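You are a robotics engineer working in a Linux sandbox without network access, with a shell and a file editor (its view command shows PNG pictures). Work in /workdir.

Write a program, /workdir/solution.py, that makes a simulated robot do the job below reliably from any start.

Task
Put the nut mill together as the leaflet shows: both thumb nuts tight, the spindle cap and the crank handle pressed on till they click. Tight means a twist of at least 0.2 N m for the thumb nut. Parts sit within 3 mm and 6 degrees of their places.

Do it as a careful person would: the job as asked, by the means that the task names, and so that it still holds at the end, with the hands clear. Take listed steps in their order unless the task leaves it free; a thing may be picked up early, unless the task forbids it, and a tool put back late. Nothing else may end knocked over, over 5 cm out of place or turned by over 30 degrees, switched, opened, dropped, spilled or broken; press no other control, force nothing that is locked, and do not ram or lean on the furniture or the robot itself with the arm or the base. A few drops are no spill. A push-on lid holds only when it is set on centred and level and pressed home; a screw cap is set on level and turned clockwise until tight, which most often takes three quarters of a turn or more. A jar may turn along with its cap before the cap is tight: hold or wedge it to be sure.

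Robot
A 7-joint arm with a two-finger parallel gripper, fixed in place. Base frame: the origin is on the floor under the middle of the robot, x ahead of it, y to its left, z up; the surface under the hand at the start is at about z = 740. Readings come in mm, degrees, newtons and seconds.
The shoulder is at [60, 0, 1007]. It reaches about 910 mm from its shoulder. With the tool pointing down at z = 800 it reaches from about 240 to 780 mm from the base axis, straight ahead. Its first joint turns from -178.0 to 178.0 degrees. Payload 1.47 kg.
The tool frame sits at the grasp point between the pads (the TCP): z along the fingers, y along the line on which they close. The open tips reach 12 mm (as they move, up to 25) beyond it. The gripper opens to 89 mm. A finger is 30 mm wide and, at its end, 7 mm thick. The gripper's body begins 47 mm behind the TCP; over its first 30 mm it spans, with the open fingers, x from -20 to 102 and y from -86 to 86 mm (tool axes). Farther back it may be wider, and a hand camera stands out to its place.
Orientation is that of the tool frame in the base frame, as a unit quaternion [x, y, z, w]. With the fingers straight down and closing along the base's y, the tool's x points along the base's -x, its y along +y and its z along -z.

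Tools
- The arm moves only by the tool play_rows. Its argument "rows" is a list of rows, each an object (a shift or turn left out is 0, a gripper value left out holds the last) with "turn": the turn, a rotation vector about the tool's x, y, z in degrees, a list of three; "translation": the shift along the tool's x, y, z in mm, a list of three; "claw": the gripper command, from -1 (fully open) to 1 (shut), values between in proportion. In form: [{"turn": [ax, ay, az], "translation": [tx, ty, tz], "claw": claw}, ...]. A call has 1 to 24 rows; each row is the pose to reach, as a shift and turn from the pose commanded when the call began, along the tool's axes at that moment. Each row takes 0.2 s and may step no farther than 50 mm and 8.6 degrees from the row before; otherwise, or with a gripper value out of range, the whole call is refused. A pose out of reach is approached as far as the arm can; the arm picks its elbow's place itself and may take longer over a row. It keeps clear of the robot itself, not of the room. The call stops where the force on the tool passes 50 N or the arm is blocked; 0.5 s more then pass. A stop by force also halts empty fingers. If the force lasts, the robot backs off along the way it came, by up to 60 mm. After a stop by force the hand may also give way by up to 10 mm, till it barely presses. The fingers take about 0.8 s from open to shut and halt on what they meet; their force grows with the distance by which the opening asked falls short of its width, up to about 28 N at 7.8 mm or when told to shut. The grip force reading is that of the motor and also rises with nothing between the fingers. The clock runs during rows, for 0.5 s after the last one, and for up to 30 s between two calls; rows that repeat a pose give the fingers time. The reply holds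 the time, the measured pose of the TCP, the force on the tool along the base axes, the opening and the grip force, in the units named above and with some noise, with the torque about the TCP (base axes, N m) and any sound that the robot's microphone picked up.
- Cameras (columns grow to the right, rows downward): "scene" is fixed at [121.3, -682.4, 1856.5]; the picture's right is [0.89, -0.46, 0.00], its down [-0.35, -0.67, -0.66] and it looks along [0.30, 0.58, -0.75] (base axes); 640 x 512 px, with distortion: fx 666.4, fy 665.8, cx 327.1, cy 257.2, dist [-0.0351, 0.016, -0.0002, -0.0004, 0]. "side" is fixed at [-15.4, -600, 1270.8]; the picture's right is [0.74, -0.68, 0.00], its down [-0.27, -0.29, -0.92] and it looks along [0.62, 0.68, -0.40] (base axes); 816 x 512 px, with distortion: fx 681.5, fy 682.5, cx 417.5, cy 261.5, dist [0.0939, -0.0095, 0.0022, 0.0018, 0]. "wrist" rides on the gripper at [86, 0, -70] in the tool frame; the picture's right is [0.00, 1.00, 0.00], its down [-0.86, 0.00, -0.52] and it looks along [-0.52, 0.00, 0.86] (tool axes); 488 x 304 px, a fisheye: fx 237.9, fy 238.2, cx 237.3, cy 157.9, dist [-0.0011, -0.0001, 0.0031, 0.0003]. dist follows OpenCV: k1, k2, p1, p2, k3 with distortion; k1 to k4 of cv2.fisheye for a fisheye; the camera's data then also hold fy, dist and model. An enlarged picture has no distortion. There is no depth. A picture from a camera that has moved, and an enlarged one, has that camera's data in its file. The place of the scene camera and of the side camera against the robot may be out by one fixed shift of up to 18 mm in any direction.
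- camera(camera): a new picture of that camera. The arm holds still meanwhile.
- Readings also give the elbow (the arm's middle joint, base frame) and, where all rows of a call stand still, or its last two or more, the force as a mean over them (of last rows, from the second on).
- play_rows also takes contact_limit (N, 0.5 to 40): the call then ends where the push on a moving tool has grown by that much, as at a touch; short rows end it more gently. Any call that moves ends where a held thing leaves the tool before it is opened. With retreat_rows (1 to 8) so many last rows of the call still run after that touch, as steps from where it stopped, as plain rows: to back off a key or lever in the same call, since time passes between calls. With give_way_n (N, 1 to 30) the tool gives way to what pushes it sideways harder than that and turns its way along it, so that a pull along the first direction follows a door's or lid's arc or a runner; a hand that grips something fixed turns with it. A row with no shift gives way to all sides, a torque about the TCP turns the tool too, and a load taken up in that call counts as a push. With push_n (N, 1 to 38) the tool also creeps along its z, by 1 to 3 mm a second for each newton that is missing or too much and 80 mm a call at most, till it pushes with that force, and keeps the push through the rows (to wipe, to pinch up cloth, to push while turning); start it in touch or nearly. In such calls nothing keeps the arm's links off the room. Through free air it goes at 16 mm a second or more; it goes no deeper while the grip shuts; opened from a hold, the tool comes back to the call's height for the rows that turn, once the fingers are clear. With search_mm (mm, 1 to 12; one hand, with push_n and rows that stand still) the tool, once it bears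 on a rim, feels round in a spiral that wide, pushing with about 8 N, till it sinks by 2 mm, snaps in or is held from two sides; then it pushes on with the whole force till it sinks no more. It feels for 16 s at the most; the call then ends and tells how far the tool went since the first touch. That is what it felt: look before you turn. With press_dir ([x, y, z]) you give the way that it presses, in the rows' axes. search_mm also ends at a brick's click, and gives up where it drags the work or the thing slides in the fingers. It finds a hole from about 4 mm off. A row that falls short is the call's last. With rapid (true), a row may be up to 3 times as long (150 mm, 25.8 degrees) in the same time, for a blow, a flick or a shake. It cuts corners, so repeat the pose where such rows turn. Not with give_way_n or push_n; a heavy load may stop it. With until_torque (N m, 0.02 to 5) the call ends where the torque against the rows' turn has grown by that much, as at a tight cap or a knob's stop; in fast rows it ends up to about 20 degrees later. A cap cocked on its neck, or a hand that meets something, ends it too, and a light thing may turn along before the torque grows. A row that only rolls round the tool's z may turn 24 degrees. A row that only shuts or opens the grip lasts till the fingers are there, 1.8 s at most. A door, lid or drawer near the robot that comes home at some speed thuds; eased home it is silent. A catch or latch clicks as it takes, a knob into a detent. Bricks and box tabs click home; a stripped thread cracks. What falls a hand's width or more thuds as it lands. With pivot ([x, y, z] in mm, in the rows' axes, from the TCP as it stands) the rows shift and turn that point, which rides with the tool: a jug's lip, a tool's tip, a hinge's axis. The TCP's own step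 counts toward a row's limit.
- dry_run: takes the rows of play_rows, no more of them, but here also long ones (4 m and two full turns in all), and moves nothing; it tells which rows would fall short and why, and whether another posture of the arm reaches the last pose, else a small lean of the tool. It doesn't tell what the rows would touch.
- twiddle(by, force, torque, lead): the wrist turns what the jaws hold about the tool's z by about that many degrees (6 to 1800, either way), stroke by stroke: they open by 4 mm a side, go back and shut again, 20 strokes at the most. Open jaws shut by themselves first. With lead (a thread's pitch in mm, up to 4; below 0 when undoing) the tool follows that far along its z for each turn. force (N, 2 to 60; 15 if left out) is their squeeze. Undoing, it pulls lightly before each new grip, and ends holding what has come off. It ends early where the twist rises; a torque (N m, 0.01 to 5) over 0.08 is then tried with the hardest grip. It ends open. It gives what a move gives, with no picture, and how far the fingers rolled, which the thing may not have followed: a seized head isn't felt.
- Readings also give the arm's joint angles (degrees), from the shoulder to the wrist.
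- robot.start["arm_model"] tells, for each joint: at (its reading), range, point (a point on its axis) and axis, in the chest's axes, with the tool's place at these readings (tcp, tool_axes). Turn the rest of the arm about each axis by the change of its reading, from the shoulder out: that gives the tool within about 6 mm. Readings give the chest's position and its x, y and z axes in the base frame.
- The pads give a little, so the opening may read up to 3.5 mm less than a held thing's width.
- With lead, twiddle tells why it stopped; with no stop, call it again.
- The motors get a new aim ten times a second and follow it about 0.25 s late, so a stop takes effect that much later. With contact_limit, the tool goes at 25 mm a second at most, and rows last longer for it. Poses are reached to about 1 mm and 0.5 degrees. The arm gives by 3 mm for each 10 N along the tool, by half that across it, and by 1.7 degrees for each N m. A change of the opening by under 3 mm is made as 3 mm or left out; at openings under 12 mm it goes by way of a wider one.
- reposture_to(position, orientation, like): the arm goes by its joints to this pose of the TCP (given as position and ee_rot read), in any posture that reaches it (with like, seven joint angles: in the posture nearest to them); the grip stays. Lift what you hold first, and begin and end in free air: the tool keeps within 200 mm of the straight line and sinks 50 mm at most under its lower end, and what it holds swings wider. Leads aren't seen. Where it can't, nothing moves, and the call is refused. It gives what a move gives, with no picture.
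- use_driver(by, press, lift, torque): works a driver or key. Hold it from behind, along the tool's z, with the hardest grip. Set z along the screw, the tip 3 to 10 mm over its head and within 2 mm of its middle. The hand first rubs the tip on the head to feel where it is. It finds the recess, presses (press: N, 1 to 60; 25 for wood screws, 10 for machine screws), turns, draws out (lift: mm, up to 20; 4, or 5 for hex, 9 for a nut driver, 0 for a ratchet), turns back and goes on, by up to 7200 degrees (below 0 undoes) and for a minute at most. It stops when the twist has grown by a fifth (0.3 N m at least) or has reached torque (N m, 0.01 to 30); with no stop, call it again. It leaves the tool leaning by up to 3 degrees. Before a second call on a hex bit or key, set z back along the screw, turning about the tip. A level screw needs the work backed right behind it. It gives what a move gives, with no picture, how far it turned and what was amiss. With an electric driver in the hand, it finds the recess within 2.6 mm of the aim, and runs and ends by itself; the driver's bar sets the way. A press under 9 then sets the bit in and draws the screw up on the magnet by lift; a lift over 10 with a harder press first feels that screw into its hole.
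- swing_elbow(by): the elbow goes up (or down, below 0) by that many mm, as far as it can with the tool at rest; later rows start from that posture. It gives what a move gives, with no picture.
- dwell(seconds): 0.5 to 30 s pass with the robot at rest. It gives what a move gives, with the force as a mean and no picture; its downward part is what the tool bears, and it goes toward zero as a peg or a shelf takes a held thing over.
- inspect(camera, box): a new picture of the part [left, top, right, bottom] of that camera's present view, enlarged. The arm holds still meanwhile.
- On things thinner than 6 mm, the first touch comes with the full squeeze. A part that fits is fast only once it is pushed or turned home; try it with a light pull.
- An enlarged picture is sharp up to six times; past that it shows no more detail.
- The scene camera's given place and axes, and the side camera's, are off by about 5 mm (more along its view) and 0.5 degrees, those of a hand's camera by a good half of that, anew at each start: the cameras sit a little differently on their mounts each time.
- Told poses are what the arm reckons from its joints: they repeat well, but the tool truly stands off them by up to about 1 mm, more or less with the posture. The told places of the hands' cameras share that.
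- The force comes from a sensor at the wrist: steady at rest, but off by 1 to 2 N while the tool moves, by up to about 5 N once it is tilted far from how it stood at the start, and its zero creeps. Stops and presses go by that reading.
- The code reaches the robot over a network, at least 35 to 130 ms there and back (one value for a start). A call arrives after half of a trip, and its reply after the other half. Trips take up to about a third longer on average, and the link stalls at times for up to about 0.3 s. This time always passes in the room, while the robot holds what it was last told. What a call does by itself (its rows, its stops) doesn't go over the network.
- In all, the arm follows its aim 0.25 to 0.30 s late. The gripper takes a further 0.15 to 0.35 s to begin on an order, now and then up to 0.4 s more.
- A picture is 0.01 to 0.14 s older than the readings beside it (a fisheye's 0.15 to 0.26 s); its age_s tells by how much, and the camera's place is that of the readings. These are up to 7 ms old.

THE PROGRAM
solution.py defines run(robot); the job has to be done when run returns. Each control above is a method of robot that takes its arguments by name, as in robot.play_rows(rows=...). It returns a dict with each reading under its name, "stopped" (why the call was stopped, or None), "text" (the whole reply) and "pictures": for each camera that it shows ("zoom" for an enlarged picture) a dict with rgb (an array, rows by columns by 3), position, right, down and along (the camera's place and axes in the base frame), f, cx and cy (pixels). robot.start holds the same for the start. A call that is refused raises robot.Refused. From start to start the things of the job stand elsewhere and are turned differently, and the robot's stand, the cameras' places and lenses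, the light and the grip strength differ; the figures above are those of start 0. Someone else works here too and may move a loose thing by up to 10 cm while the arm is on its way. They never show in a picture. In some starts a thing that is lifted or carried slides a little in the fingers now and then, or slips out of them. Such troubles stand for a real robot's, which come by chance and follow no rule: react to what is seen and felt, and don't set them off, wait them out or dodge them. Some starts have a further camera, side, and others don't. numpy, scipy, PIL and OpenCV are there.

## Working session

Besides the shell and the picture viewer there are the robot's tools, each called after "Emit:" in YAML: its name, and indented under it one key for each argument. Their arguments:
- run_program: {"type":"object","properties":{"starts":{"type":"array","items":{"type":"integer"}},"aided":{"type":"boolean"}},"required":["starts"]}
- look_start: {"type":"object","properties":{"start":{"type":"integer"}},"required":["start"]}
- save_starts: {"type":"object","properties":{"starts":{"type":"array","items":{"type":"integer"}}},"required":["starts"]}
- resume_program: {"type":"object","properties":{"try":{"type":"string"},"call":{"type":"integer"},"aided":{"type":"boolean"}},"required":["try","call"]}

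Start 0 reads:
t: 0.0
position: [437.1, 307.0, 1033.8]
ee_rot: [0.001, 1.0, 0.001, 0.0]
contact_force: [0.0, 0.0, 0.0]
torque: [0.0, 0.0, 0.0]
gripper_width: 88.9
gripper_force: 0.1
joint angles: [36.9, 1.3, 2.2, 104.4, 0.0, 74.2, -140.8]
elbow: [106.0, 37.0, 1299.1]
chest position: [0.0, -0.0, 1006.9]
chest axes: [[1.0, 0.0, 0.0], [0.0, 1.0, 0.0], [0.0, 0.0, 1.0]]
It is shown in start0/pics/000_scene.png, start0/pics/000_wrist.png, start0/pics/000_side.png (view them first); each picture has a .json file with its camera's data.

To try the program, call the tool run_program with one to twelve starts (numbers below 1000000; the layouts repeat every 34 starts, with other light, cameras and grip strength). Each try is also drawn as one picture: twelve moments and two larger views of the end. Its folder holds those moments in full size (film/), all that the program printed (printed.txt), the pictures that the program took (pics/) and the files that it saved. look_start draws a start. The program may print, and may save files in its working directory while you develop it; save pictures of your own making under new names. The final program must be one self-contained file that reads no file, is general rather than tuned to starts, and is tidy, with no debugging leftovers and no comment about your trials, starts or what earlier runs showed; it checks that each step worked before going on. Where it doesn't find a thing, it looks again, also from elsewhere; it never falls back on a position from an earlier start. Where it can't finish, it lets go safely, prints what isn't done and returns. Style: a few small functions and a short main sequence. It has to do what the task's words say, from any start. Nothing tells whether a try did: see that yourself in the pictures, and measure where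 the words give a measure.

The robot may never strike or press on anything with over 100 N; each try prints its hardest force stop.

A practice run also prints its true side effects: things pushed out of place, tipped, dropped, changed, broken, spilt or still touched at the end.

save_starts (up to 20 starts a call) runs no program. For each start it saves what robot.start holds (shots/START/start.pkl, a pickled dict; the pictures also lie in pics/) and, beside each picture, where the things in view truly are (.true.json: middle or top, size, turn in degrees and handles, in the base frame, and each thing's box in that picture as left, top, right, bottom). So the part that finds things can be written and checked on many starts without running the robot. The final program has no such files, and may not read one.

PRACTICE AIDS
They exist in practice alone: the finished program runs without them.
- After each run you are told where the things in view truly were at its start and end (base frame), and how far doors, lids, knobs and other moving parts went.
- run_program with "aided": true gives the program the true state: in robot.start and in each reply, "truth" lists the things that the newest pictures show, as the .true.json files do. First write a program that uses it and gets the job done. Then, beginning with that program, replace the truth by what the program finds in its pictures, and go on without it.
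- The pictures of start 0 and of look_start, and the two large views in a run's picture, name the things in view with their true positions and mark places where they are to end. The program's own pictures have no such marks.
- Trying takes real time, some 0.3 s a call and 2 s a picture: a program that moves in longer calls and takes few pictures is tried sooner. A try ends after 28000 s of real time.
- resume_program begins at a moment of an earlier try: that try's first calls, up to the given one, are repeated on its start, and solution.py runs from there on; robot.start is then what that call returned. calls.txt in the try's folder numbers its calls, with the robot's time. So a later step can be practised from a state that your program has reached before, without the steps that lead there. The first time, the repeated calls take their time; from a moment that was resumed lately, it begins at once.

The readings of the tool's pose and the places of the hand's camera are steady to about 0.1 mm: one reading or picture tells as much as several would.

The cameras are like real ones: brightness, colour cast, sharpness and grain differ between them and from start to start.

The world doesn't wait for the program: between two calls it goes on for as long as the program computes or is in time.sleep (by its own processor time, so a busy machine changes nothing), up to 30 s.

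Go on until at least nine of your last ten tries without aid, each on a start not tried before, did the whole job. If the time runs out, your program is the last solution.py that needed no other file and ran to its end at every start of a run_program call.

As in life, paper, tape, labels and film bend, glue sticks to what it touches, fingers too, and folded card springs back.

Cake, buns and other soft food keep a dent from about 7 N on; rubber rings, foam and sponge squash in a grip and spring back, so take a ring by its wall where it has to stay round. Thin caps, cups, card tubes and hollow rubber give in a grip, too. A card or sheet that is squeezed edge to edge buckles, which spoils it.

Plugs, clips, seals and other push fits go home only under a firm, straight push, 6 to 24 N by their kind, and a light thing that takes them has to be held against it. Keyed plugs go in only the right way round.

```bash
cd /workdir; ls -laR . | head -50; cat start0/pics/*.json; nproc; free -g; python3 -c "import cv2, numpy, scipy; print(cv2.__version__, numpy.__version__, scipy.__version__)"; pip list 2>/dev/null
```

```text
.:
total 16
drwxr-xr-x  4 agent agent 4096 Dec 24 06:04 .
drwxr-xr-x 22 root  root  4096 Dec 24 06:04 ..
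drwxr-xr-x  2 agent agent 4096 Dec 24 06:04 pics
drwxr-xr-x  3 agent agent 4096 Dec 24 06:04 start0

./pics:
total 8
drwxr-xr-x 2 agent agent 4096 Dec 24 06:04 .
drwxr-xr-x 4 agent agent 4096 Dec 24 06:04 ..

./start0:
total 12
drwxr-xr-x 3 agent agent 4096 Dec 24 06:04 .
drwxr-xr-x 4 agent agent 4096 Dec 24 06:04 ..
drwxr-xr-x 2 agent agent 4096 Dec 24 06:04 pics

./start0/pics:
total 1452
drwxr-xr-x 2 agent agent   4096 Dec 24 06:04 .
drwxr-xr-x 3 agent agent   4096 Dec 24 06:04 ..
-rw-r--r-- 1 agent agent    276 Jan  1  1970 000_scene.json
-rw-r--r-- 1 agent agent 537553 Jan  1  1970 000_scene.png
-rw-r--r-- 1 agent agent    275 Jan  1  1970 000_side.json
-rw-r--r-- 1 agent agent 670698 Jan  1  1970 000_side.png
-rw-r--r-- 1 agent agent    271 Jan  1  1970 000_wrist.json
-rw-r--r-- 1 agent agent 250923 Jan  1  1970 000_wrist.png
{"position": [121.3, -682.4, 1856.5], "right": [0.8872, -0.4614, 0.0], "down": [-0.3484, -0.6698, -0.6558], "along": [0.3026, 0.5818, -0.7549], "f": 666.4, "cx": 327.1, "cy": 257.2, "fy": 665.8, "dist": [-0.0351, 0.016, -0.0002, -0.0004, 0], "model": "radial", "age_s": 0.115}{"position": [-15.4, -600.0, 1270.8], "right": [0.7366, -0.6763, 0.0], "down": [-0.2688, -0.2928, -0.9176], "along": [0.6205, 0.6759, -0.3975], "f": 681.5, "cx": 417.5, "cy": 261.5, "fy": 682.5, "dist": [0.0939, -0.0095, 0.0022, 0.0018, 0], "model": "radial", "age_s": 0.112}{"position": [352.2, 305.3, 1103.5], "right": [0.0009, 1.0, 0.0001], "down": [0.8557, -0.0008, 0.5175], "along": [0.5175, -0.0004, -0.8557], "f": 237.9, "cx": 237.3, "cy": 157.9, "fy": 238.2, "dist": [-0.0011, -0.0001, 0.0031, 0.0003], "model": "fisheye", "age_s": 0.223}2
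               total        used        free      shared  buff/cache   available
Mem:               3           0           3           0           0           3
Swap:              0           0           0
4.12.0 2.3.5 1.16.1
```

View /workdir/start0/pics/000_scene.png

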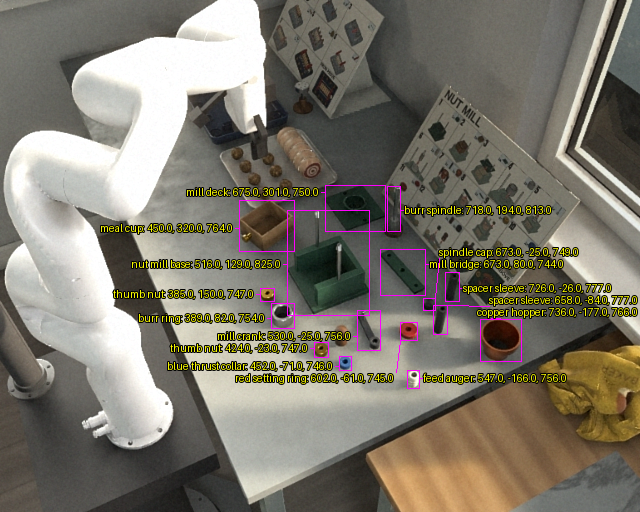

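View /workdir/start0/pics/000_wrist.png

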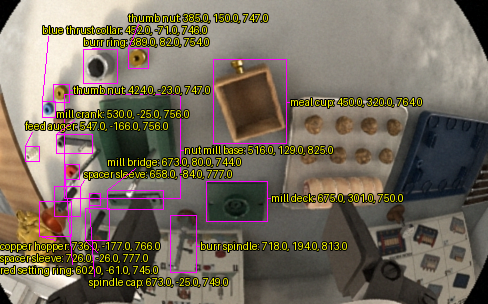

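View /workdir/start0/pics/000_side.png

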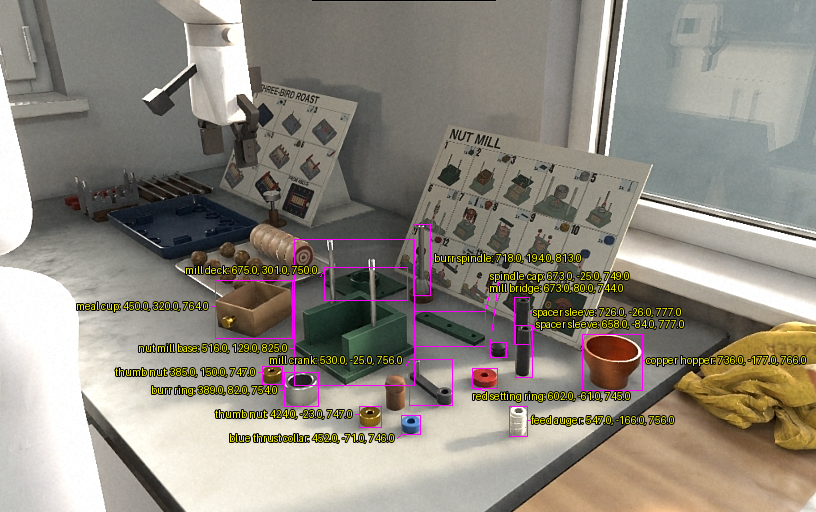

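```bash
cd /workdir; cat > solution.py <<'E'
from PIL import Image
def run(robot):
    print({k:v for k,v in robot.start.items() if k!='pictures'})
    def z(cam,box,name):
        r=robot.inspect(camera=cam,box=box)
        p=r['pictures']['zoom']
        print(name,{k:v for k,v in p.items() if k!='rgb'},p['rgb'].shape, r['t'])
        Image.fromarray(p['rgb']).save(name+'.png')
        return r
    r=z('side',[385,115,660,355],'leaf')
    print(r['text'])
    for i,(x,y) in enumerate([(420,125),(490,135),(550,150),(400,185),(470,195),(540,215),(385,240),(450,255),(510,270)]):
        z('side',[x,y,x+110,y+80],'leaf%d'%i)
    z('side',[205,230,420,400],'p0')
    z('side',[350,290,550,450],'p1')
    z('scene',[230,180,420,330],'p2')
    z('scene',[300,250,530,400],'p3')
    z('scene',[380,80,590,310],'p4')
E
```

```text
(no output)
```

Emit:
run_program:
  starts: [0]
  aided: true

```text
start 0: the program crashed; ended at 0 s after 1 calls; force stops 0; side effects: none; picture: runs/001_start0/film.png
truly, at the start (base frame, mm): nut mill base middle [516.0, 129.0, 825.0], turned -91.0 degrees; meal cup middle [450.0, 320.0, 764.0], turned -72.0 degrees; mill deck middle [675.0, 301.0, 750.0], turned -90.0 degrees; burr ring middle [389.0, 82.0, 754.0], turned -139.0 degrees; burr spindle middle [718.0, 194.0, 813.0], turned -88.0 degrees; feed auger middle [547.0, -166.0, 756.0], turned -84.0 degrees; copper hopper middle [736.0, -177.0, 766.0], turned -127.0 degrees; spacer sleeve middle [658.0, -84.0, 777.0], turned -66.0 degrees; spacer sleeve middle [726.0, -26.0, 777.0], turned -116.0 degrees; mill bridge middle [673.0, 80.0, 744.0], turned -85.0 degrees; blue thrust collar middle [452.0, -71.0, 746.0], turned 178.0 degrees; red setting ring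 middle [602.0, -61.0, 745.0], turned 143.0 degrees; mill crank middle [530.0, -25.0, 756.0], turned 83.0 degrees; thumb nut middle [424.0, -23.0, 747.0], turned 171.0 degrees; thumb nut middle [385.0, 150.0, 747.0], turned 12.0 degrees; spindle cap middle [673.0, -25.0, 749.0], turned 26.0 degrees
truly, at the end (base frame, mm): nut mill base middle [516.0, 129.0, 825.0], turned -91.0 degrees; meal cup middle [450.0, 320.0, 764.0], turned -72.0 degrees; mill deck middle [675.0, 301.0, 750.0], turned -90.0 degrees; burr ring middle [389.0, 82.0, 754.0], turned -139.0 degrees; burr spindle middle [718.0, 194.0, 813.0], turned -88.0 degrees; feed auger middle [547.0, -166.0, 756.0], turned -84.0 degrees; copper hopper middle [736.0, -177.0, 766.0], turned -127.0 degrees; spacer sleeve middle [658.0, -84.0, 777.0], turned -66.0 degrees; spacer sleeve middle [726.0, -26.0, 777.0], turned -116.0 degrees; mill bridge middle [673.0, 80.0, 744.0], turned -85.0 degrees; blue thrust collar middle [452.0, -71.0, 746.0], turned 178.0 degrees; red setting ring middle [602.0, -61.0, 745.0], turned 143.0 degrees; mill crank middle [530.0, -25.0, 756.0], turned 83.0 degrees; thumb nut middle [424.0, -23.0, 747.0], turned 171.0 degrees; thumb nut middle [385.0, 150.0, 747.0], turned 12.0 degrees; spindle cap middle [673.0, -25.0, 749.0], turned 26.0 degrees
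entre': [658.0, -84.0, 777.0], 'size': [19.0, 18.0, 74.0], 'yaw': -66.0, 'tilt': 0, 'foot_top_z': [740.0, 814.0]}, {'name': 'spacer sleeve', 'centre': [726.0, -26.0, 777.0], 'size': [19.0, 18.0, 74.0], 'yaw': -116.0, 'tilt': 0, 'foot_top_z': [740.0, 814.0]}, {'name': 'mill bridge', 'centre': [673.0, 80.0, 744.0], 'size': [128.0, 28.0, 8.0], 'yaw': -85.0, 'tilt': 0, 'foot_top_z': [740.0, 748.0]}, {'name': 'blue thrust collar', 'centre': [452.0, -71.0, 746.0], 'size': [24.0, 24.0, 12.0], 'yaw': 178.0, 'tilt': 0, 'foot_top_z': [740.0, 752.0]}, {'name': 'red setting ring', 'centre': [602.0, -61.0, 745.0], 'size': [36.0, 36.0, 11.0], 'yaw': 143.0, 'tilt': 0, 'foot_top_z': [740.0, 751.0]}, {'name': 'mill crank', 'centre': [530.0, -25.0, 756.0], 'size': [86.0, 21.0, 33.0], 'yaw': 83.0, 'tilt': 0, 'foot_top_z': [740.0, 773.0]}, {'name': 'thumb nut', 'centre': [424.0, -23.0, 747.0], 'size': [27.0, 26.0, 14.0], 'yaw': 171.0, 'tilt': 0, 'foot_top_z': [740.0, 754.0]}, {'name': 'thumb nut', 'centre': [385.0, 150.0, 747.0], 'size': [27.0, 26.0, 14.0], 'yaw': 12.0, 'tilt': 0, 'foot_top_z': [740.0, 754.0]}, {'name': 'spindle cap', 'centre': [673.0, -25.0, 749.0], 'size': [22.0, 22.0, 18.0], 'yaw': 26.0, 'tilt': 0, 'foot_top_z': [740.0, 758.0]}], 'arm_model': {'at': [36.94, 1.32, 2.21, 104.39, -0.04, 74.22, -140.76], 'range': [[-175.0, 175.0], [-116.0, 118.0], [-175.0, 175.0], [-3.0, 181.0], [-175.0, 175.0], [-95.0, 178.0], [-175.0, 175.0]], 'point': [[60.0, 0.0, 0.0], [60.0, 0.0, 0.0], [65.4, 4.1, 292.9], [106.1, 37.2, 291.7], [378.0, 258.6, 273.6], [378.0, 258.6, 273.6], [437.1, 306.7, 176.7]], 'axis': [[0.0, 0.0, 1.0], [-0.601, 0.7992, 0.0], [0.0184, 0.0139, 0.9997], [-0.6314, 0.7755, 0.0009], [0.7464, 0.608, -0.2708], [-0.6315, 0.7754, 0.0002], [0.0009, 0.0009, -1.0]], 'slides': [False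, False, False, False, False, False, False], 'tcp': [437.2, 306.9, 26.9], 'tool_axes': [[-1.0, 0.0013, -0.0009], [0.0013, 1.0, 0.0009], [0.0009, 0.0009, -1.0]]}}
Traceback (most recent call last):
  File "solution.py", line 10, in run
    r=z('side',[385,115,660,355],'leaf')
  File "solution.py", line 7, in z
    print(name,{k:v for k,v in p.items() if k!='rgb'},p['rgb'].shape, r['t'])
                                                                      ~^^^^^
KeyError: 't'
```

Emit:
save_starts:
  starts: [0,1,2,3,4,5,6,7,8,9,10,11,12,13,14,15,16]

```text
shots/0: start.pkl, pics/000_scene.true.json, pics/000_wrist.true.json, pics/000_side.true.json
shots/1: start.pkl, pics/000_scene.true.json, pics/000_wrist.true.json, pics/000_side.true.json
shots/2: start.pkl, pics/000_scene.true.json, pics/000_wrist.true.json, pics/000_side.true.json
shots/3: start.pkl, pics/000_scene.true.json, pics/000_wrist.true.json, pics/000_side.true.json
shots/4: start.pkl, pics/000_scene.true.json, pics/000_wrist.true.json, pics/000_side.true.json
shots/5: start.pkl, pics/000_scene.true.json, pics/000_wrist.true.json, pics/000_side.true.json
shots/6: start.pkl, pics/000_scene.true.json, pics/000_wrist.true.json, pics/000_side.true.json
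shots/7: start.pkl, pics/000_scene.true.json, pics/000_wrist.true.json, pics/000_side.true.json
shots/8: start.pkl, pics/000_scene.true.json, pics/000_wrist.true.json, pics/000_side.true.json
shots/9: start.pkl, pics/000_scene.true.json, pics/000_wrist.true.json, pics/000_side.true.json
shots/10: start.pkl, pics/000_scene.true.json, pics/000_wrist.true.json, pics/000_side.true.json
shots/11: start.pkl, pics/000_scene.true.json, pics/000_wrist.true.json, pics/000_side.true.json
shots/12: start.pkl, pics/000_scene.true.json, pics/000_wrist.true.json, pics/000_side.true.json
shots/13: start.pkl, pics/000_scene.true.json, pics/000_wrist.true.json, pics/000_side.true.json
shots/14: start.pkl, pics/000_scene.true.json, pics/000_wrist.true.json, pics/000_side.true.json
shots/15: start.pkl, pics/000_scene.true.json, pics/000_wrist.true.json, pics/000_side.true.json
shots/16: start.pkl, pics/000_scene.true.json, pics/000_wrist.true.json, pics/000_side.true.json
```

```bash
cd /workdir; python3 - <<'E'
import pickle
s=pickle.load(open('shots/0/start.pkl','rb'))
for k,v in s.items():
    if k=='pictures':
        for c,p in v.items(): print(c,{a:b for a,b in p.items() if a!='rgb'})
    else: print(k,v)
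E
cat shots/0/pics/000_scene.true.json; ls shots/*/pics | head -30; ls -R runs; sed -i "s/, r\['t'\])/)/; s/^    print({k:v for k,v in robot.start.*$//" solution.py; head -c 3000 runs/001_start0/printed.txt
```

```text
stopped None
text t: 0.0
position: [437.1, 307.0, 1033.8]
ee_rot: [0.001, 1.0, 0.001, 0.0]
contact_force: [0.0, 0.0, 0.0]
torque: [0.0, 0.0, 0.0]
gripper_width: 88.9
gripper_force: 0.1
joint angles: [36.9, 1.3, 2.2, 104.4, 0.0, 74.2, -140.8]
elbow: [106.0, 37.0, 1299.1]
chest position: [0.0, -0.0, 1006.9]
chest axes: [[1.0, 0.0, 0.0], [0.0, 1.0, 0.0], [0.0, 0.0, 1.0]]
t 0.0
position [437.1, 307.0, 1033.8]
ee_rot [0.001, 1.0, 0.001, 0.0]
contact_force [0.0, 0.0, 0.0]
torque [0.0, 0.0, 0.0]
gripper_width 88.9
gripper_force 0.1
joint angles [36.9, 1.3, 2.2, 104.4, 0.0, 74.2, -140.8]
elbow [106.0, 37.0, 1299.1]
chest position [0.0, -0.0, 1006.9]
chest axes [[1.0, 0.0, 0.0], [0.0, 1.0, 0.0], [0.0, 0.0, 1.0]]
scene {'position': array([ 121.3, -682.4, 1856.5]), 'right': array([ 0.8872, -0.4614,  0.    ]), 'down': array([-0.3484, -0.6698, -0.6558]), 'along': array([ 0.3026,  0.5818, -0.7549]), 'f': 666.4, 'cx': 327.1, 'cy': 257.2, 'fy': 665.8, 'dist': array([-0.0351,  0.016 , -0.0002, -0.0004,  0.    ]), 'model': 'radial', 'age_s': 0.115}
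wrist {'position': array([ 352.2,  305.3, 1103.5]), 'right': array([9.e-04, 1.e+00, 1.e-04]), 'down': array([ 8.557e-01, -8.000e-04,  5.175e-01]), 'along': array([ 5.175e-01, -4.000e-04, -8.557e-01]), 'f': 237.9, 'cx': 237.3, 'cy': 157.9, 'fy': 238.2, 'dist': array([-0.0011, -0.0001,  0.0031,  0.0003]), 'model': 'fisheye', 'age_s': 0.223}
side {'position': array([ -15.4, -600. , 1270.8]), 'right': array([ 0.7366, -0.6763,  0.    ]), 'down': array([-0.2688, -0.2928, -0.9176]), 'along': array([ 0.6205,  0.6759, -0.3975]), 'f': 681.5, 'cx': 417.5, 'cy': 261.5, 'fy': 682.5, 'dist': array([ 0.0939, -0.0095,  0.0022,  0.0018,  0.    ]), 'model': 'radial', 'age_s': 0.112}
arm_model {'at': [36.94, 1.32, 2.21, 104.39, -0.04, 74.22, -140.76], 'range': [[-175.0, 175.0], [-116.0, 118.0], [-175.0, 175.0], [-3.0, 181.0], [-175.0, 175.0], [-95.0, 178.0], [-175.0, 175.0]], 'point': [[60.0, 0.0, 0.0], [60.0, 0.0, 0.0], [65.4, 4.1, 292.9], [106.1, 37.2, 291.7], [378.0, 258.6, 273.6], [378.0, 258.6, 273.6], [437.1, 306.7, 176.7]], 'axis': [[0.0, 0.0, 1.0], [-0.601, 0.7992, 0.0], [0.0184, 0.0139, 0.9997], [-0.6314, 0.7755, 0.0009], [0.7464, 0.608, -0.2708], [-0.6315, 0.7754, 0.0002], [0.0009, 0.0009, -1.0]], 'slides': [False, False, False, False, False, False, False], 'tcp': [437.2, 306.9, 26.9], 'tool_axes': [[-1.0, 0.0013, -0.0009], [0.0013, 1.0, 0.0009], [0.0009, 0.0009, -1.0]]}
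{"time_s": 0.0, "things": [{"name": "nut mill base", "centre": [516.0, 129.0, 825.0], "size": [132.0, 132.0, 170.0], "yaw": -91.0, "tilt": 0, "foot_top_z": [740.0, 910.0], "box": [287, 210, 369, 315]}, {"name": "meal cup", "centre": [450.0, 320.0, 764.0], "size": [80.0, 114.0, 48.0], "yaw": -72.0, "tilt": 0, "foot_top_z": [740.0, 788.0], "box": [239, 200, 294, 251]}, {"name": "mill deck", "centre": [675.0, 301.0, 750.0], "size": [116.0, 104.0, 21.0], "yaw": -90.0, "tilt": 0, "foot_top_z": [740.0, 761.0], "box": [325, 185, 385, 231]}, {"name": "burr ring", "centre": [389.0, 82.0, 754.0], "size": [44.0, 44.0, 28.0], "yaw": -139.0, "tilt": 0, "foot_top_z": [740.0, 768.0], "box": [271, 303, 294, 328]}, {"name": "burr spindle", "centre": [718.0, 194.0, 813.0], "size": [29.0, 29.0, 132.0], "yaw": -88.0, "tilt": 0, "foot_top_z": [747.0, 879.0], "box": [387, 186, 400, 231]}, {"name": "feed auger", "centre": [547.0, -166.0, 756.0], "size": [19.0, 19.0, 32.0], "yaw": -84.0, "tilt": 0, "foot_top_z": [740.0, 772.0], "box": [407, 370, 419, 388]}, {"name": "copper hopper", "centre": [736.0, -177.0, 766.0], "size": [76.0, 76.0, 52.0], "yaw": -127.0, "tilt": 0, "foot_top_z": [740.0, 792.0], "box": [480, 319, 521, 361]}, {"name": "spacer sleeve", "centre": [658.0, -84.0, 777.0], "size": [19.0, 18.0, 74.0], "yaw": -66.0, "tilt": 0, "foot_top_z": [740.0, 814.0], "box": [433, 305, 447, 334]}, {"name": "spacer sleeve", "centre": [726.0, -26.0, 777.0], "size": [19.0, 18.0, 74.0], "yaw": -116.0, "tilt": 0, "foot_top_z": [740.0, 814.0], "box": [445, 272, 459, 301]}, {"name": "mill bridge", "centre": [673.0, 80.0, 744.0], "size": [128.0, 28.0, 8.0], "yaw": -85.0, "tilt": 0, "foot_top_z": [740.0, 748.0], "box": [380, 249, 425, 295]}, {"name": "blue thrust collar", "centre": [452.0, -71.0, 746.0],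 "size": [24.0, 24.0, 12.0], "yaw": 178.0, "tilt": 0, "foot_top_z": [740.0, 752.0], "box": [339, 356, 351, 370]}, {"name": "red setting ring", "centre": [602.0, -61.0, 745.0], "size": [36.0, 36.0, 11.0], "yaw": 143.0, "tilt": 0, "foot_top_z": [740.0, 751.0], "box": [400, 322, 417, 340]}, {"name": "mill crank", "centre": [530.0, -25.0, 756.0], "size": [86.0, 21.0, 33.0], "yaw": 83.0, "tilt": 0, "foot_top_z": [740.0, 773.0], "box": [357, 310, 380, 350]}, {"name": "thumb nut", "centre": [424.0, -23.0, 747.0], "size": [27.0, 26.0, 14.0], "yaw": 171.0, "tilt": 0, "foot_top_z": [740.0, 754.0], "box": [314, 342, 328, 357]}, {"name": "thumb nut", "centre": [385.0, 150.0, 747.0], "size": [27.0, 26.0, 14.0], "yaw": 12.0, "tilt": 0, "foot_top_z": [740.0, 754.0], "box": [260, 288, 274, 301]}, {"name": "spindle cap", "centre": [673.0, -25.0, 749.0], "size": [22.0, 22.0, 18.0], "yaw": 26.0, "tilt": 0, "foot_top_z": [740.0, 758.0], "box": [423, 298, 435, 310]}]}shots/0/pics:
000_scene.json
000_scene.png
000_scene.true.json
000_side.json
000_side.png
000_side.true.json
000_wrist.json
000_wrist.png
000_wrist.true.json

shots/1/pics:
000_scene.json
000_scene.png
000_scene.true.json
000_side.json
000_side.png
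000_side.true.json
000_wrist.json
000_wrist.png
000_wrist.true.json

shots/10/pics:
000_scene.json
000_scene.png
000_scene.true.json
000_side.json
000_side.png
000_side.true.json
000_wrist.json
runs:
001_start0

runs/001_start0:
calls.txt
film
film.png
pics
printed.txt
solution.py

runs/001_start0/film:
00_0s.png
01_0s.png
02_0s.png
03_0s.png
04_0s.png
05_0s.png
06_0s.png
07_0s.png
08_0s.png
09_0s.png
10_0s.png
11_0s.png

runs/001_start0/pics:
000_scene.json
000_scene.png
000_side.json
000_side.png
000_wrist.json
000_wrist.png
001_zoom.json
001_zoom.png
{'stopped': None, 'text': 't: 0.0\nposition: [437.1, 307.0, 1033.8]\nee_rot: [0.001, 1.0, 0.001, 0.0]\ncontact_force: [0.0, 0.0, 0.0]\ntorque: [0.0, 0.0, 0.0]\ngripper_width: 88.9\ngripper_force: 0.1\njoint angles: [36.9, 1.3, 2.2, 104.4, 0.0, 74.2, -140.8]\nelbow: [106.0, 37.0, 1299.1]\nchest position: [0.0, -0.0, 1006.9]\nchest axes: [[1.0, 0.0, 0.0], [0.0, 1.0, 0.0], [0.0, 0.0, 1.0]]', 't': 0.0, 'position': [437.1, 307.0, 1033.8], 'ee_rot': [0.001, 1.0, 0.001, 0.0], 'contact_force': [0.0, 0.0, 0.0], 'torque': [0.0, 0.0, 0.0], 'gripper_width': 88.9, 'gripper_force': 0.1, 'joint angles': [36.9, 1.3, 2.2, 104.4, 0.0, 74.2, -140.8], 'elbow': [106.0, 37.0, 1299.1], 'chest position': [0.0, -0.0, 1006.9], 'chest axes': [[1.0, 0.0, 0.0], [0.0, 1.0, 0.0], [0.0, 0.0, 1.0]], 'truth': [{'name': 'nut mill base', 'centre': [516.0, 129.0, 825.0], 'size': [132.0, 132.0, 170.0], 'yaw': -91.0, 'tilt': 0, 'foot_top_z': [740.0, 910.0]}, {'name': 'meal cup', 'centre': [450.0, 320.0, 764.0], 'size': [80.0, 114.0, 48.0], 'yaw': -72.0, 'tilt': 0, 'foot_top_z': [740.0, 788.0]}, {'name': 'mill deck', 'centre': [675.0, 301.0, 750.0], 'size': [116.0, 104.0, 21.0], 'yaw': -90.0, 'tilt': 0, 'foot_top_z': [740.0, 761.0]}, {'name': 'burr ring', 'centre':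 [389.0, 82.0, 754.0], 'size': [44.0, 44.0, 28.0], 'yaw': -139.0, 'tilt': 0, 'foot_top_z': [740.0, 768.0]}, {'name': 'burr spindle', 'centre': [718.0, 194.0, 813.0], 'size': [29.0, 29.0, 132.0], 'yaw': -88.0, 'tilt': 0, 'foot_top_z': [747.0, 879.0]}, {'name': 'feed auger', 'centre': [547.0, -166.0, 756.0], 'size': [19.0, 19.0, 32.0], 'yaw': -84.0, 'tilt': 0, 'foot_top_z': [740.0, 772.0]}, {'name': 'copper hopper', 'centre': [736.0, -177.0, 766.0], 'size': [76.0, 76.0, 52.0], 'yaw': -127.0, 'tilt': 0, 'foot_top_z': [740.0, 792.0]}, {'name': 'spacer sleeve', 'centre': [658.0, -84.0, 777.0], 'size': [19.0, 18.0, 74.0], 'yaw': -66.0, 'tilt': 0, 'foot_top_z': [740.0, 814.0]}, {'name': 'spacer sleeve', 'centre': [726.0, -26.0, 777.0], 'size': [19.0, 18.0, 74.0], 'yaw': -116.0, 'tilt': 0, 'foot_top_z': [740.0, 814.0]}, {'name': 'mill bridge', 'centre': [673.0, 80.0, 744.0], 'size': [128.0, 28.0, 8.0], 'yaw': -85.0, 'tilt': 0, 'foot_top_z': [740.0, 748.0]}, {'name': 'blue thrust collar', 'centre': [452.0, -71.0, 746.0], 'size': [24.0, 24.0, 12.0], 'yaw': 178.0, 'tilt': 0, 'foot_top_z': [740.0, 752.0]}, {'name': 'red setting ring', 'centre': [602.0, -61.0, 745.0], 'size': [36.0, 36.0, 11.0], 'yaw': 143.0, 'tilt': 0, 'foot_top_z': [740.0, 751.0]}, {'name': 'mill crank', 'centre': [530.0, -25.0, 756.0], 'size': [86.0, 21.0, 33.0], 'yaw': 83.0, 'tilt': 0, 'foot_top_z': [740.0, 773.0]}, {'name': 'thumb nut', 'centre': [424.0, -23.0, 747.0], 'size': [27.0, 26.0, 14.0], 'yaw': 171.0, 'tilt': 0, 'foot_top_z': [740.0, 754.0]}, {'name': 'thumb nut', 'centre': [385.0, 150.0, 747.0], 'size': [27.0, 26.0, 14.0], 'yaw': 12.0, 'tilt': 0, 'foot_top_z': [740.0, 754.0]}, {'name': 'spindle cap', 'centre': [673.0, -25.0, 749.0], 'size': [22.0, 22.0, 18.
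```

Emit:
run_program:
  starts: [0]
  aided: true

```text
start 0: the program ran to its end; ended at 5 s after 15 calls; force stops 0; side effects: none; picture: runs/003_start0/film.png
truly, at the start (base frame, mm): nut mill base middle [516.0, 129.0, 825.0], turned -91.0 degrees; meal cup middle [450.0, 320.0, 764.0], turned -72.0 degrees; mill deck middle [675.0, 301.0, 750.0], turned -90.0 degrees; burr ring middle [389.0, 82.0, 754.0], turned -139.0 degrees; burr spindle middle [718.0, 194.0, 813.0], turned -88.0 degrees; feed auger middle [547.0, -166.0, 756.0], turned -84.0 degrees; copper hopper middle [736.0, -177.0, 766.0], turned -127.0 degrees; spacer sleeve middle [658.0, -84.0, 777.0], turned -66.0 degrees; spacer sleeve middle [726.0, -26.0, 777.0], turned -116.0 degrees; mill bridge middle [673.0, 80.0, 744.0], turned -85.0 degrees; blue thrust collar middle [452.0, -71.0, 746.0], turned 178.0 degrees; red setting ring middle [602.0, -61.0, 745.0], turned 143.0 degrees; mill crank middle [530.0, -25.0, 756.0], turned 83.0 degrees; thumb nut middle [424.0, -23.0, 747.0], turned 171.0 degrees; thumb nut middle [385.0, 150.0, 747.0], turned 12.0 degrees; spindle cap middle [673.0, -25.0, 749.0], turned 26.0 degrees
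truly, at the end (base frame, mm): nut mill base middle [516.0, 129.0, 825.0], turned -91.0 degrees; meal cup middle [450.0, 320.0, 764.0], turned -72.0 degrees; mill deck middle [675.0, 301.0, 750.0], turned -90.0 degrees; burr ring middle [389.0, 82.0, 754.0], turned -139.0 degrees; burr spindle middle [718.0, 194.0, 813.0], turned -88.0 degrees; feed auger middle [547.0, -166.0, 756.0], turned -84.0 degrees; copper hopper middle [736.0, -177.0, 766.0], turned -127.0 degrees; spacer sleeve middle [658.0, -84.0, 777.0], turned -66.0 degrees; spacer sleeve middle [726.0, -26.0, 777.0], turned -116.0 degrees; mill bridge middle [673.0, 80.0, 744.0], turned -85.0 degrees; blue thrust collar middle [452.0, -71.0, 746.0], turned 178.0 degrees; red setting ring middle [602.0, -61.0, 745.0], turned 143.0 degrees; mill crank middle [530.0, -25.0, 756.0], turned 83.0 degrees; thumb nut middle [424.0, -23.0, 747.0], turned 171.0 degrees; thumb nut middle [385.0, 150.0, 747.0], turned 12.0 degrees; spindle cap middle [673.0, -25.0, 749.0], turned 26.0 degrees
, -600. , 1270.8]), 'right': array([ 0.7366, -0.6763,  0.    ]), 'down': array([-0.2688, -0.2928, -0.9176]), 'along': array([ 0.6205,  0.6759, -0.3975]), 'f': 4355.0, 'cx': -275.4, 'cy': 423.8, 'age_s': 0.107} (510, 816, 3)
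leaf5 {'position': array([ -15.4, -600. , 1270.8]), 'right': array([ 0.7366, -0.6763,  0.    ]), 'down': array([-0.2688, -0.2928, -0.9176]), 'along': array([ 0.6205,  0.6759, -0.3975]), 'f': 4368.2, 'cx': -719.0, 'cy': 296.5, 'age_s': 0.094} (510, 816, 3)
leaf6 {'position': array([ -15.4, -600. , 1270.8]), 'right': array([ 0.7366, -0.6763,  0.    ]), 'down': array([-0.2688, -0.2928, -0.9176]), 'along': array([ 0.6205,  0.6759, -0.3975]), 'f': 4355.0, 'cx': 264.5, 'cy': 137.0, 'age_s': 0.098} (510, 816, 3)
leaf7 {'position': array([ -15.4, -600. , 1270.8]), 'right': array([ 0.7366, -0.6763,  0.    ]), 'down': array([-0.2688, -0.2928, -0.9176]), 'along': array([ 0.6205,  0.6759, -0.3975]), 'f': 4359.4, 'cx': -149.3, 'cy': 41.7, 'age_s': 0.099} (510, 816, 3)
leaf8 {'position': array([ -15.4, -600. , 1270.8]), 'right': array([ 0.7366, -0.6763,  0.    ]), 'down': array([-0.2688, -0.2928, -0.9176]), 'along': array([ 0.6205,  0.6759, -0.3975]), 'f': 4363.8, 'cx': -529.0, 'cy': -53.3, 'age_s': 0.086} (510, 816, 3)
p0 {'position': array([ -15.4, -600. , 1270.8]), 'right': array([ 0.7366, -0.6763,  0.    ]), 'down': array([-0.2688, -0.2928, -0.9176]), 'along': array([ 0.6205,  0.6759, -0.3975]), 'f': 2056.0, 'cx': 722.3, 'cy': 94.7, 'age_s': 0.086} (510, 816, 3)
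p1 {'position': array([ -15.4, -600. , 1270.8]), 'right': array([ 0.7366, -0.6763,  0.    ]), 'down': array([-0.2688, -0.2928, -0.9176]), 'along': array([ 0.6205,  0.6759, -0.3975]), 'f': 2196.3, 'cx': 304.1, 'cy': -91.3, 'age_s': 0.11} (510, 816, 3)
p2 {'position': array([ 121.3, -682.4, 1856.5]), 'right': array([ 0.8872, -0.4614,  0.    ]), 'down': array([-0.3484, -0.6698, -0.6558]), 'along': array([ 0.3026,  0.5818, -0.7549]), 'f': 2241.6, 'cx': 326.9, 'cy': 263.3, 'age_s': 0.1} (512, 640, 3)
p3 {'position': array([ 121.3, -682.4, 1856.5]), 'right': array([ 0.8872, -0.4614,  0.    ]), 'down': array([-0.3484, -0.6698, -0.6558]), 'along': array([ 0.3026,  0.5818, -0.7549]), 'f': 1846.0, 'cx': 74.9, 'cy': 66.9, 'age_s': 0.104} (512, 640, 3)
p4 {'position': array([ 121.3, -682.4, 1856.5]), 'right': array([ 0.8872, -0.4614,  0.    ]), 'down': array([-0.3484, -0.6698, -0.6558]), 'along': array([ 0.3026,  0.5818, -0.7549]), 'f': 1471.5, 'cx': -31.1, 'cy': 394.5, 'age_s': 0.094} (512, 640, 3)
```

```bash
cd /workdir; ls runs/003_start0; head -c 1500 runs/003_start0/printed.txt; cat runs/003_start0/calls.txt
```

```text
calls.txt
film
film.png
leaf.png
leaf0.png
leaf1.png
leaf2.png
leaf3.png
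leaf4.png
leaf5.png
leaf6.png
leaf7.png
leaf8.png
p0.png
p1.png
p2.png
p3.png
p4.png
pics
printed.txt
solution.py
leaf {'position': array([ -15.4, -600. , 1270.8]), 'right': array([ 0.7366, -0.6763,  0.    ]), 'down': array([-0.2688, -0.2928, -0.9176]), 'along': array([ 0.6205,  0.6759, -0.3975]), 'f': 1454.6, 'cx': 187.2, 'cy': 311.2, 'age_s': 0.102} (510, 816, 3)
2.13 times; it has an f, cx and cy of its own
leaf0 {'position': array([ -15.4, -600. , 1270.8]), 'right': array([ 0.7366, -0.6763,  0.    ]), 'down': array([-0.2688, -0.2928, -0.9176]), 'along': array([ 0.6205,  0.6759, -0.3975]), 'f': 4359.4, 'cx': 41.7, 'cy': 869.8, 'age_s': 0.096} (510, 816, 3)
leaf1 {'position': array([ -15.4, -600. , 1270.8]), 'right': array([ 0.7366, -0.6763,  0.    ]), 'down': array([-0.2688, -0.2928, -0.9176]), 'along': array([ 0.6205,  0.6759, -0.3975]), 'f': 4359.4, 'cx': -402.0, 'cy': 805.4, 'age_s': 0.113} (510, 816, 3)
leaf2 {'position': array([ -15.4, -600. , 1270.8]), 'right': array([ 0.7366, -0.6763,  0.    ]), 'down': array([-0.2688, -0.2928, -0.9176]), 'along': array([ 0.6205,  0.6759, -0.3975]), 'f': 4372.6, 'cx': -782.2, 'cy': 710.6, 'age_s': 0.11} (510, 816, 3)
leaf3 {'position': array([ -15.4, -600. , 1270.8]), 'right': array([ 0.7366, -0.6763,  0.    ]), 'down': array([-0.2688, -0.2928, -0.9176]), 'along': array([ 0.6205,  0.6759, -0.3975]), 'f': 4355.0, 'cx': 168.8, 'cy': 487.7, 'age_s': 0.094} (510, 816, 3)
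leaf4 {'position': array([ -15.4, -600. , 1270.8]), 'right': array([ 0.7366, -0.6763,  0.    ]), 'down': array([-0.2688, -0.2928, -0.9176]), 'along': array([ 0.6205,  0.6759, -0.391 0.1 s inspect
2 0.5 s inspect
3 0.8 s inspect
4 1.1 s inspect
5 1.5 s inspect
6 1.8 s inspect
7 2.1 s inspect
8 2.5 s inspect
9 2.9 s inspect
10 3.2 s inspect
11 3.5 s inspect
12 3.8 s inspect
13 4.1 s inspect
14 4.3 s inspect
15 4.6 s inspect
```

View /workdir/runs/003_start0/leaf.png

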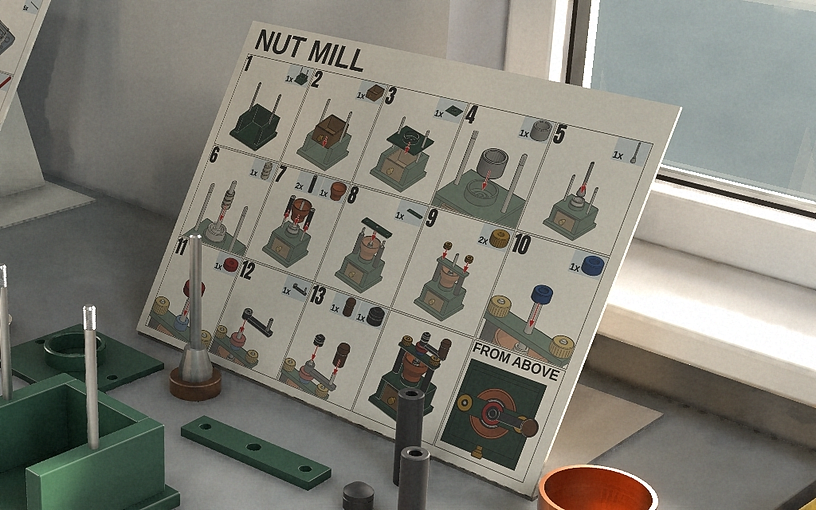

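View /workdir/runs/003_start0/film.png

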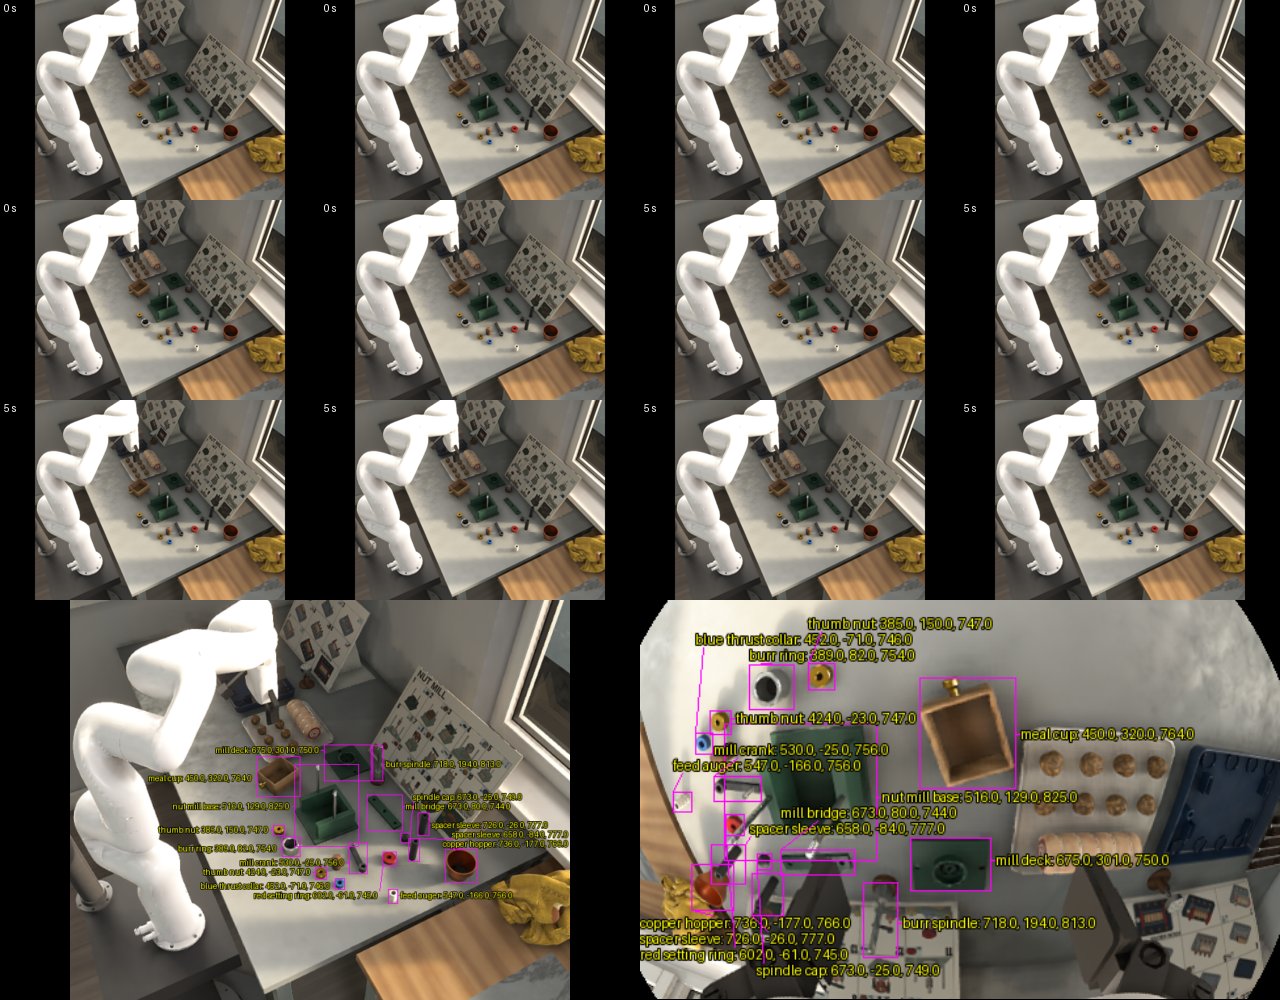

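```bash
cd /workdir/runs/003_start0; python3 - <<'E'
from PIL import Image
for n,ids in (('A',[0,1,2,3]),('B',[4,5,6,7])):
    im=Image.new('RGB',(1632,1020))
    for k,i in enumerate(ids): im.paste(Image.open(f'leaf{i}.png'),((k%2)*816,(k//2)*510))
    im.save(f'/tmp/leaf{n}.png')
im=Image.new('RGB',(1632,1020))
for k,i in enumerate(['leaf8','p0','p1','p2']): im.paste(Image.open(f'{i}.png'),((k%2)*816,(k//2)*510))
im.save(f'/tmp/leafC.png')
E
```

```text
(no output)
```

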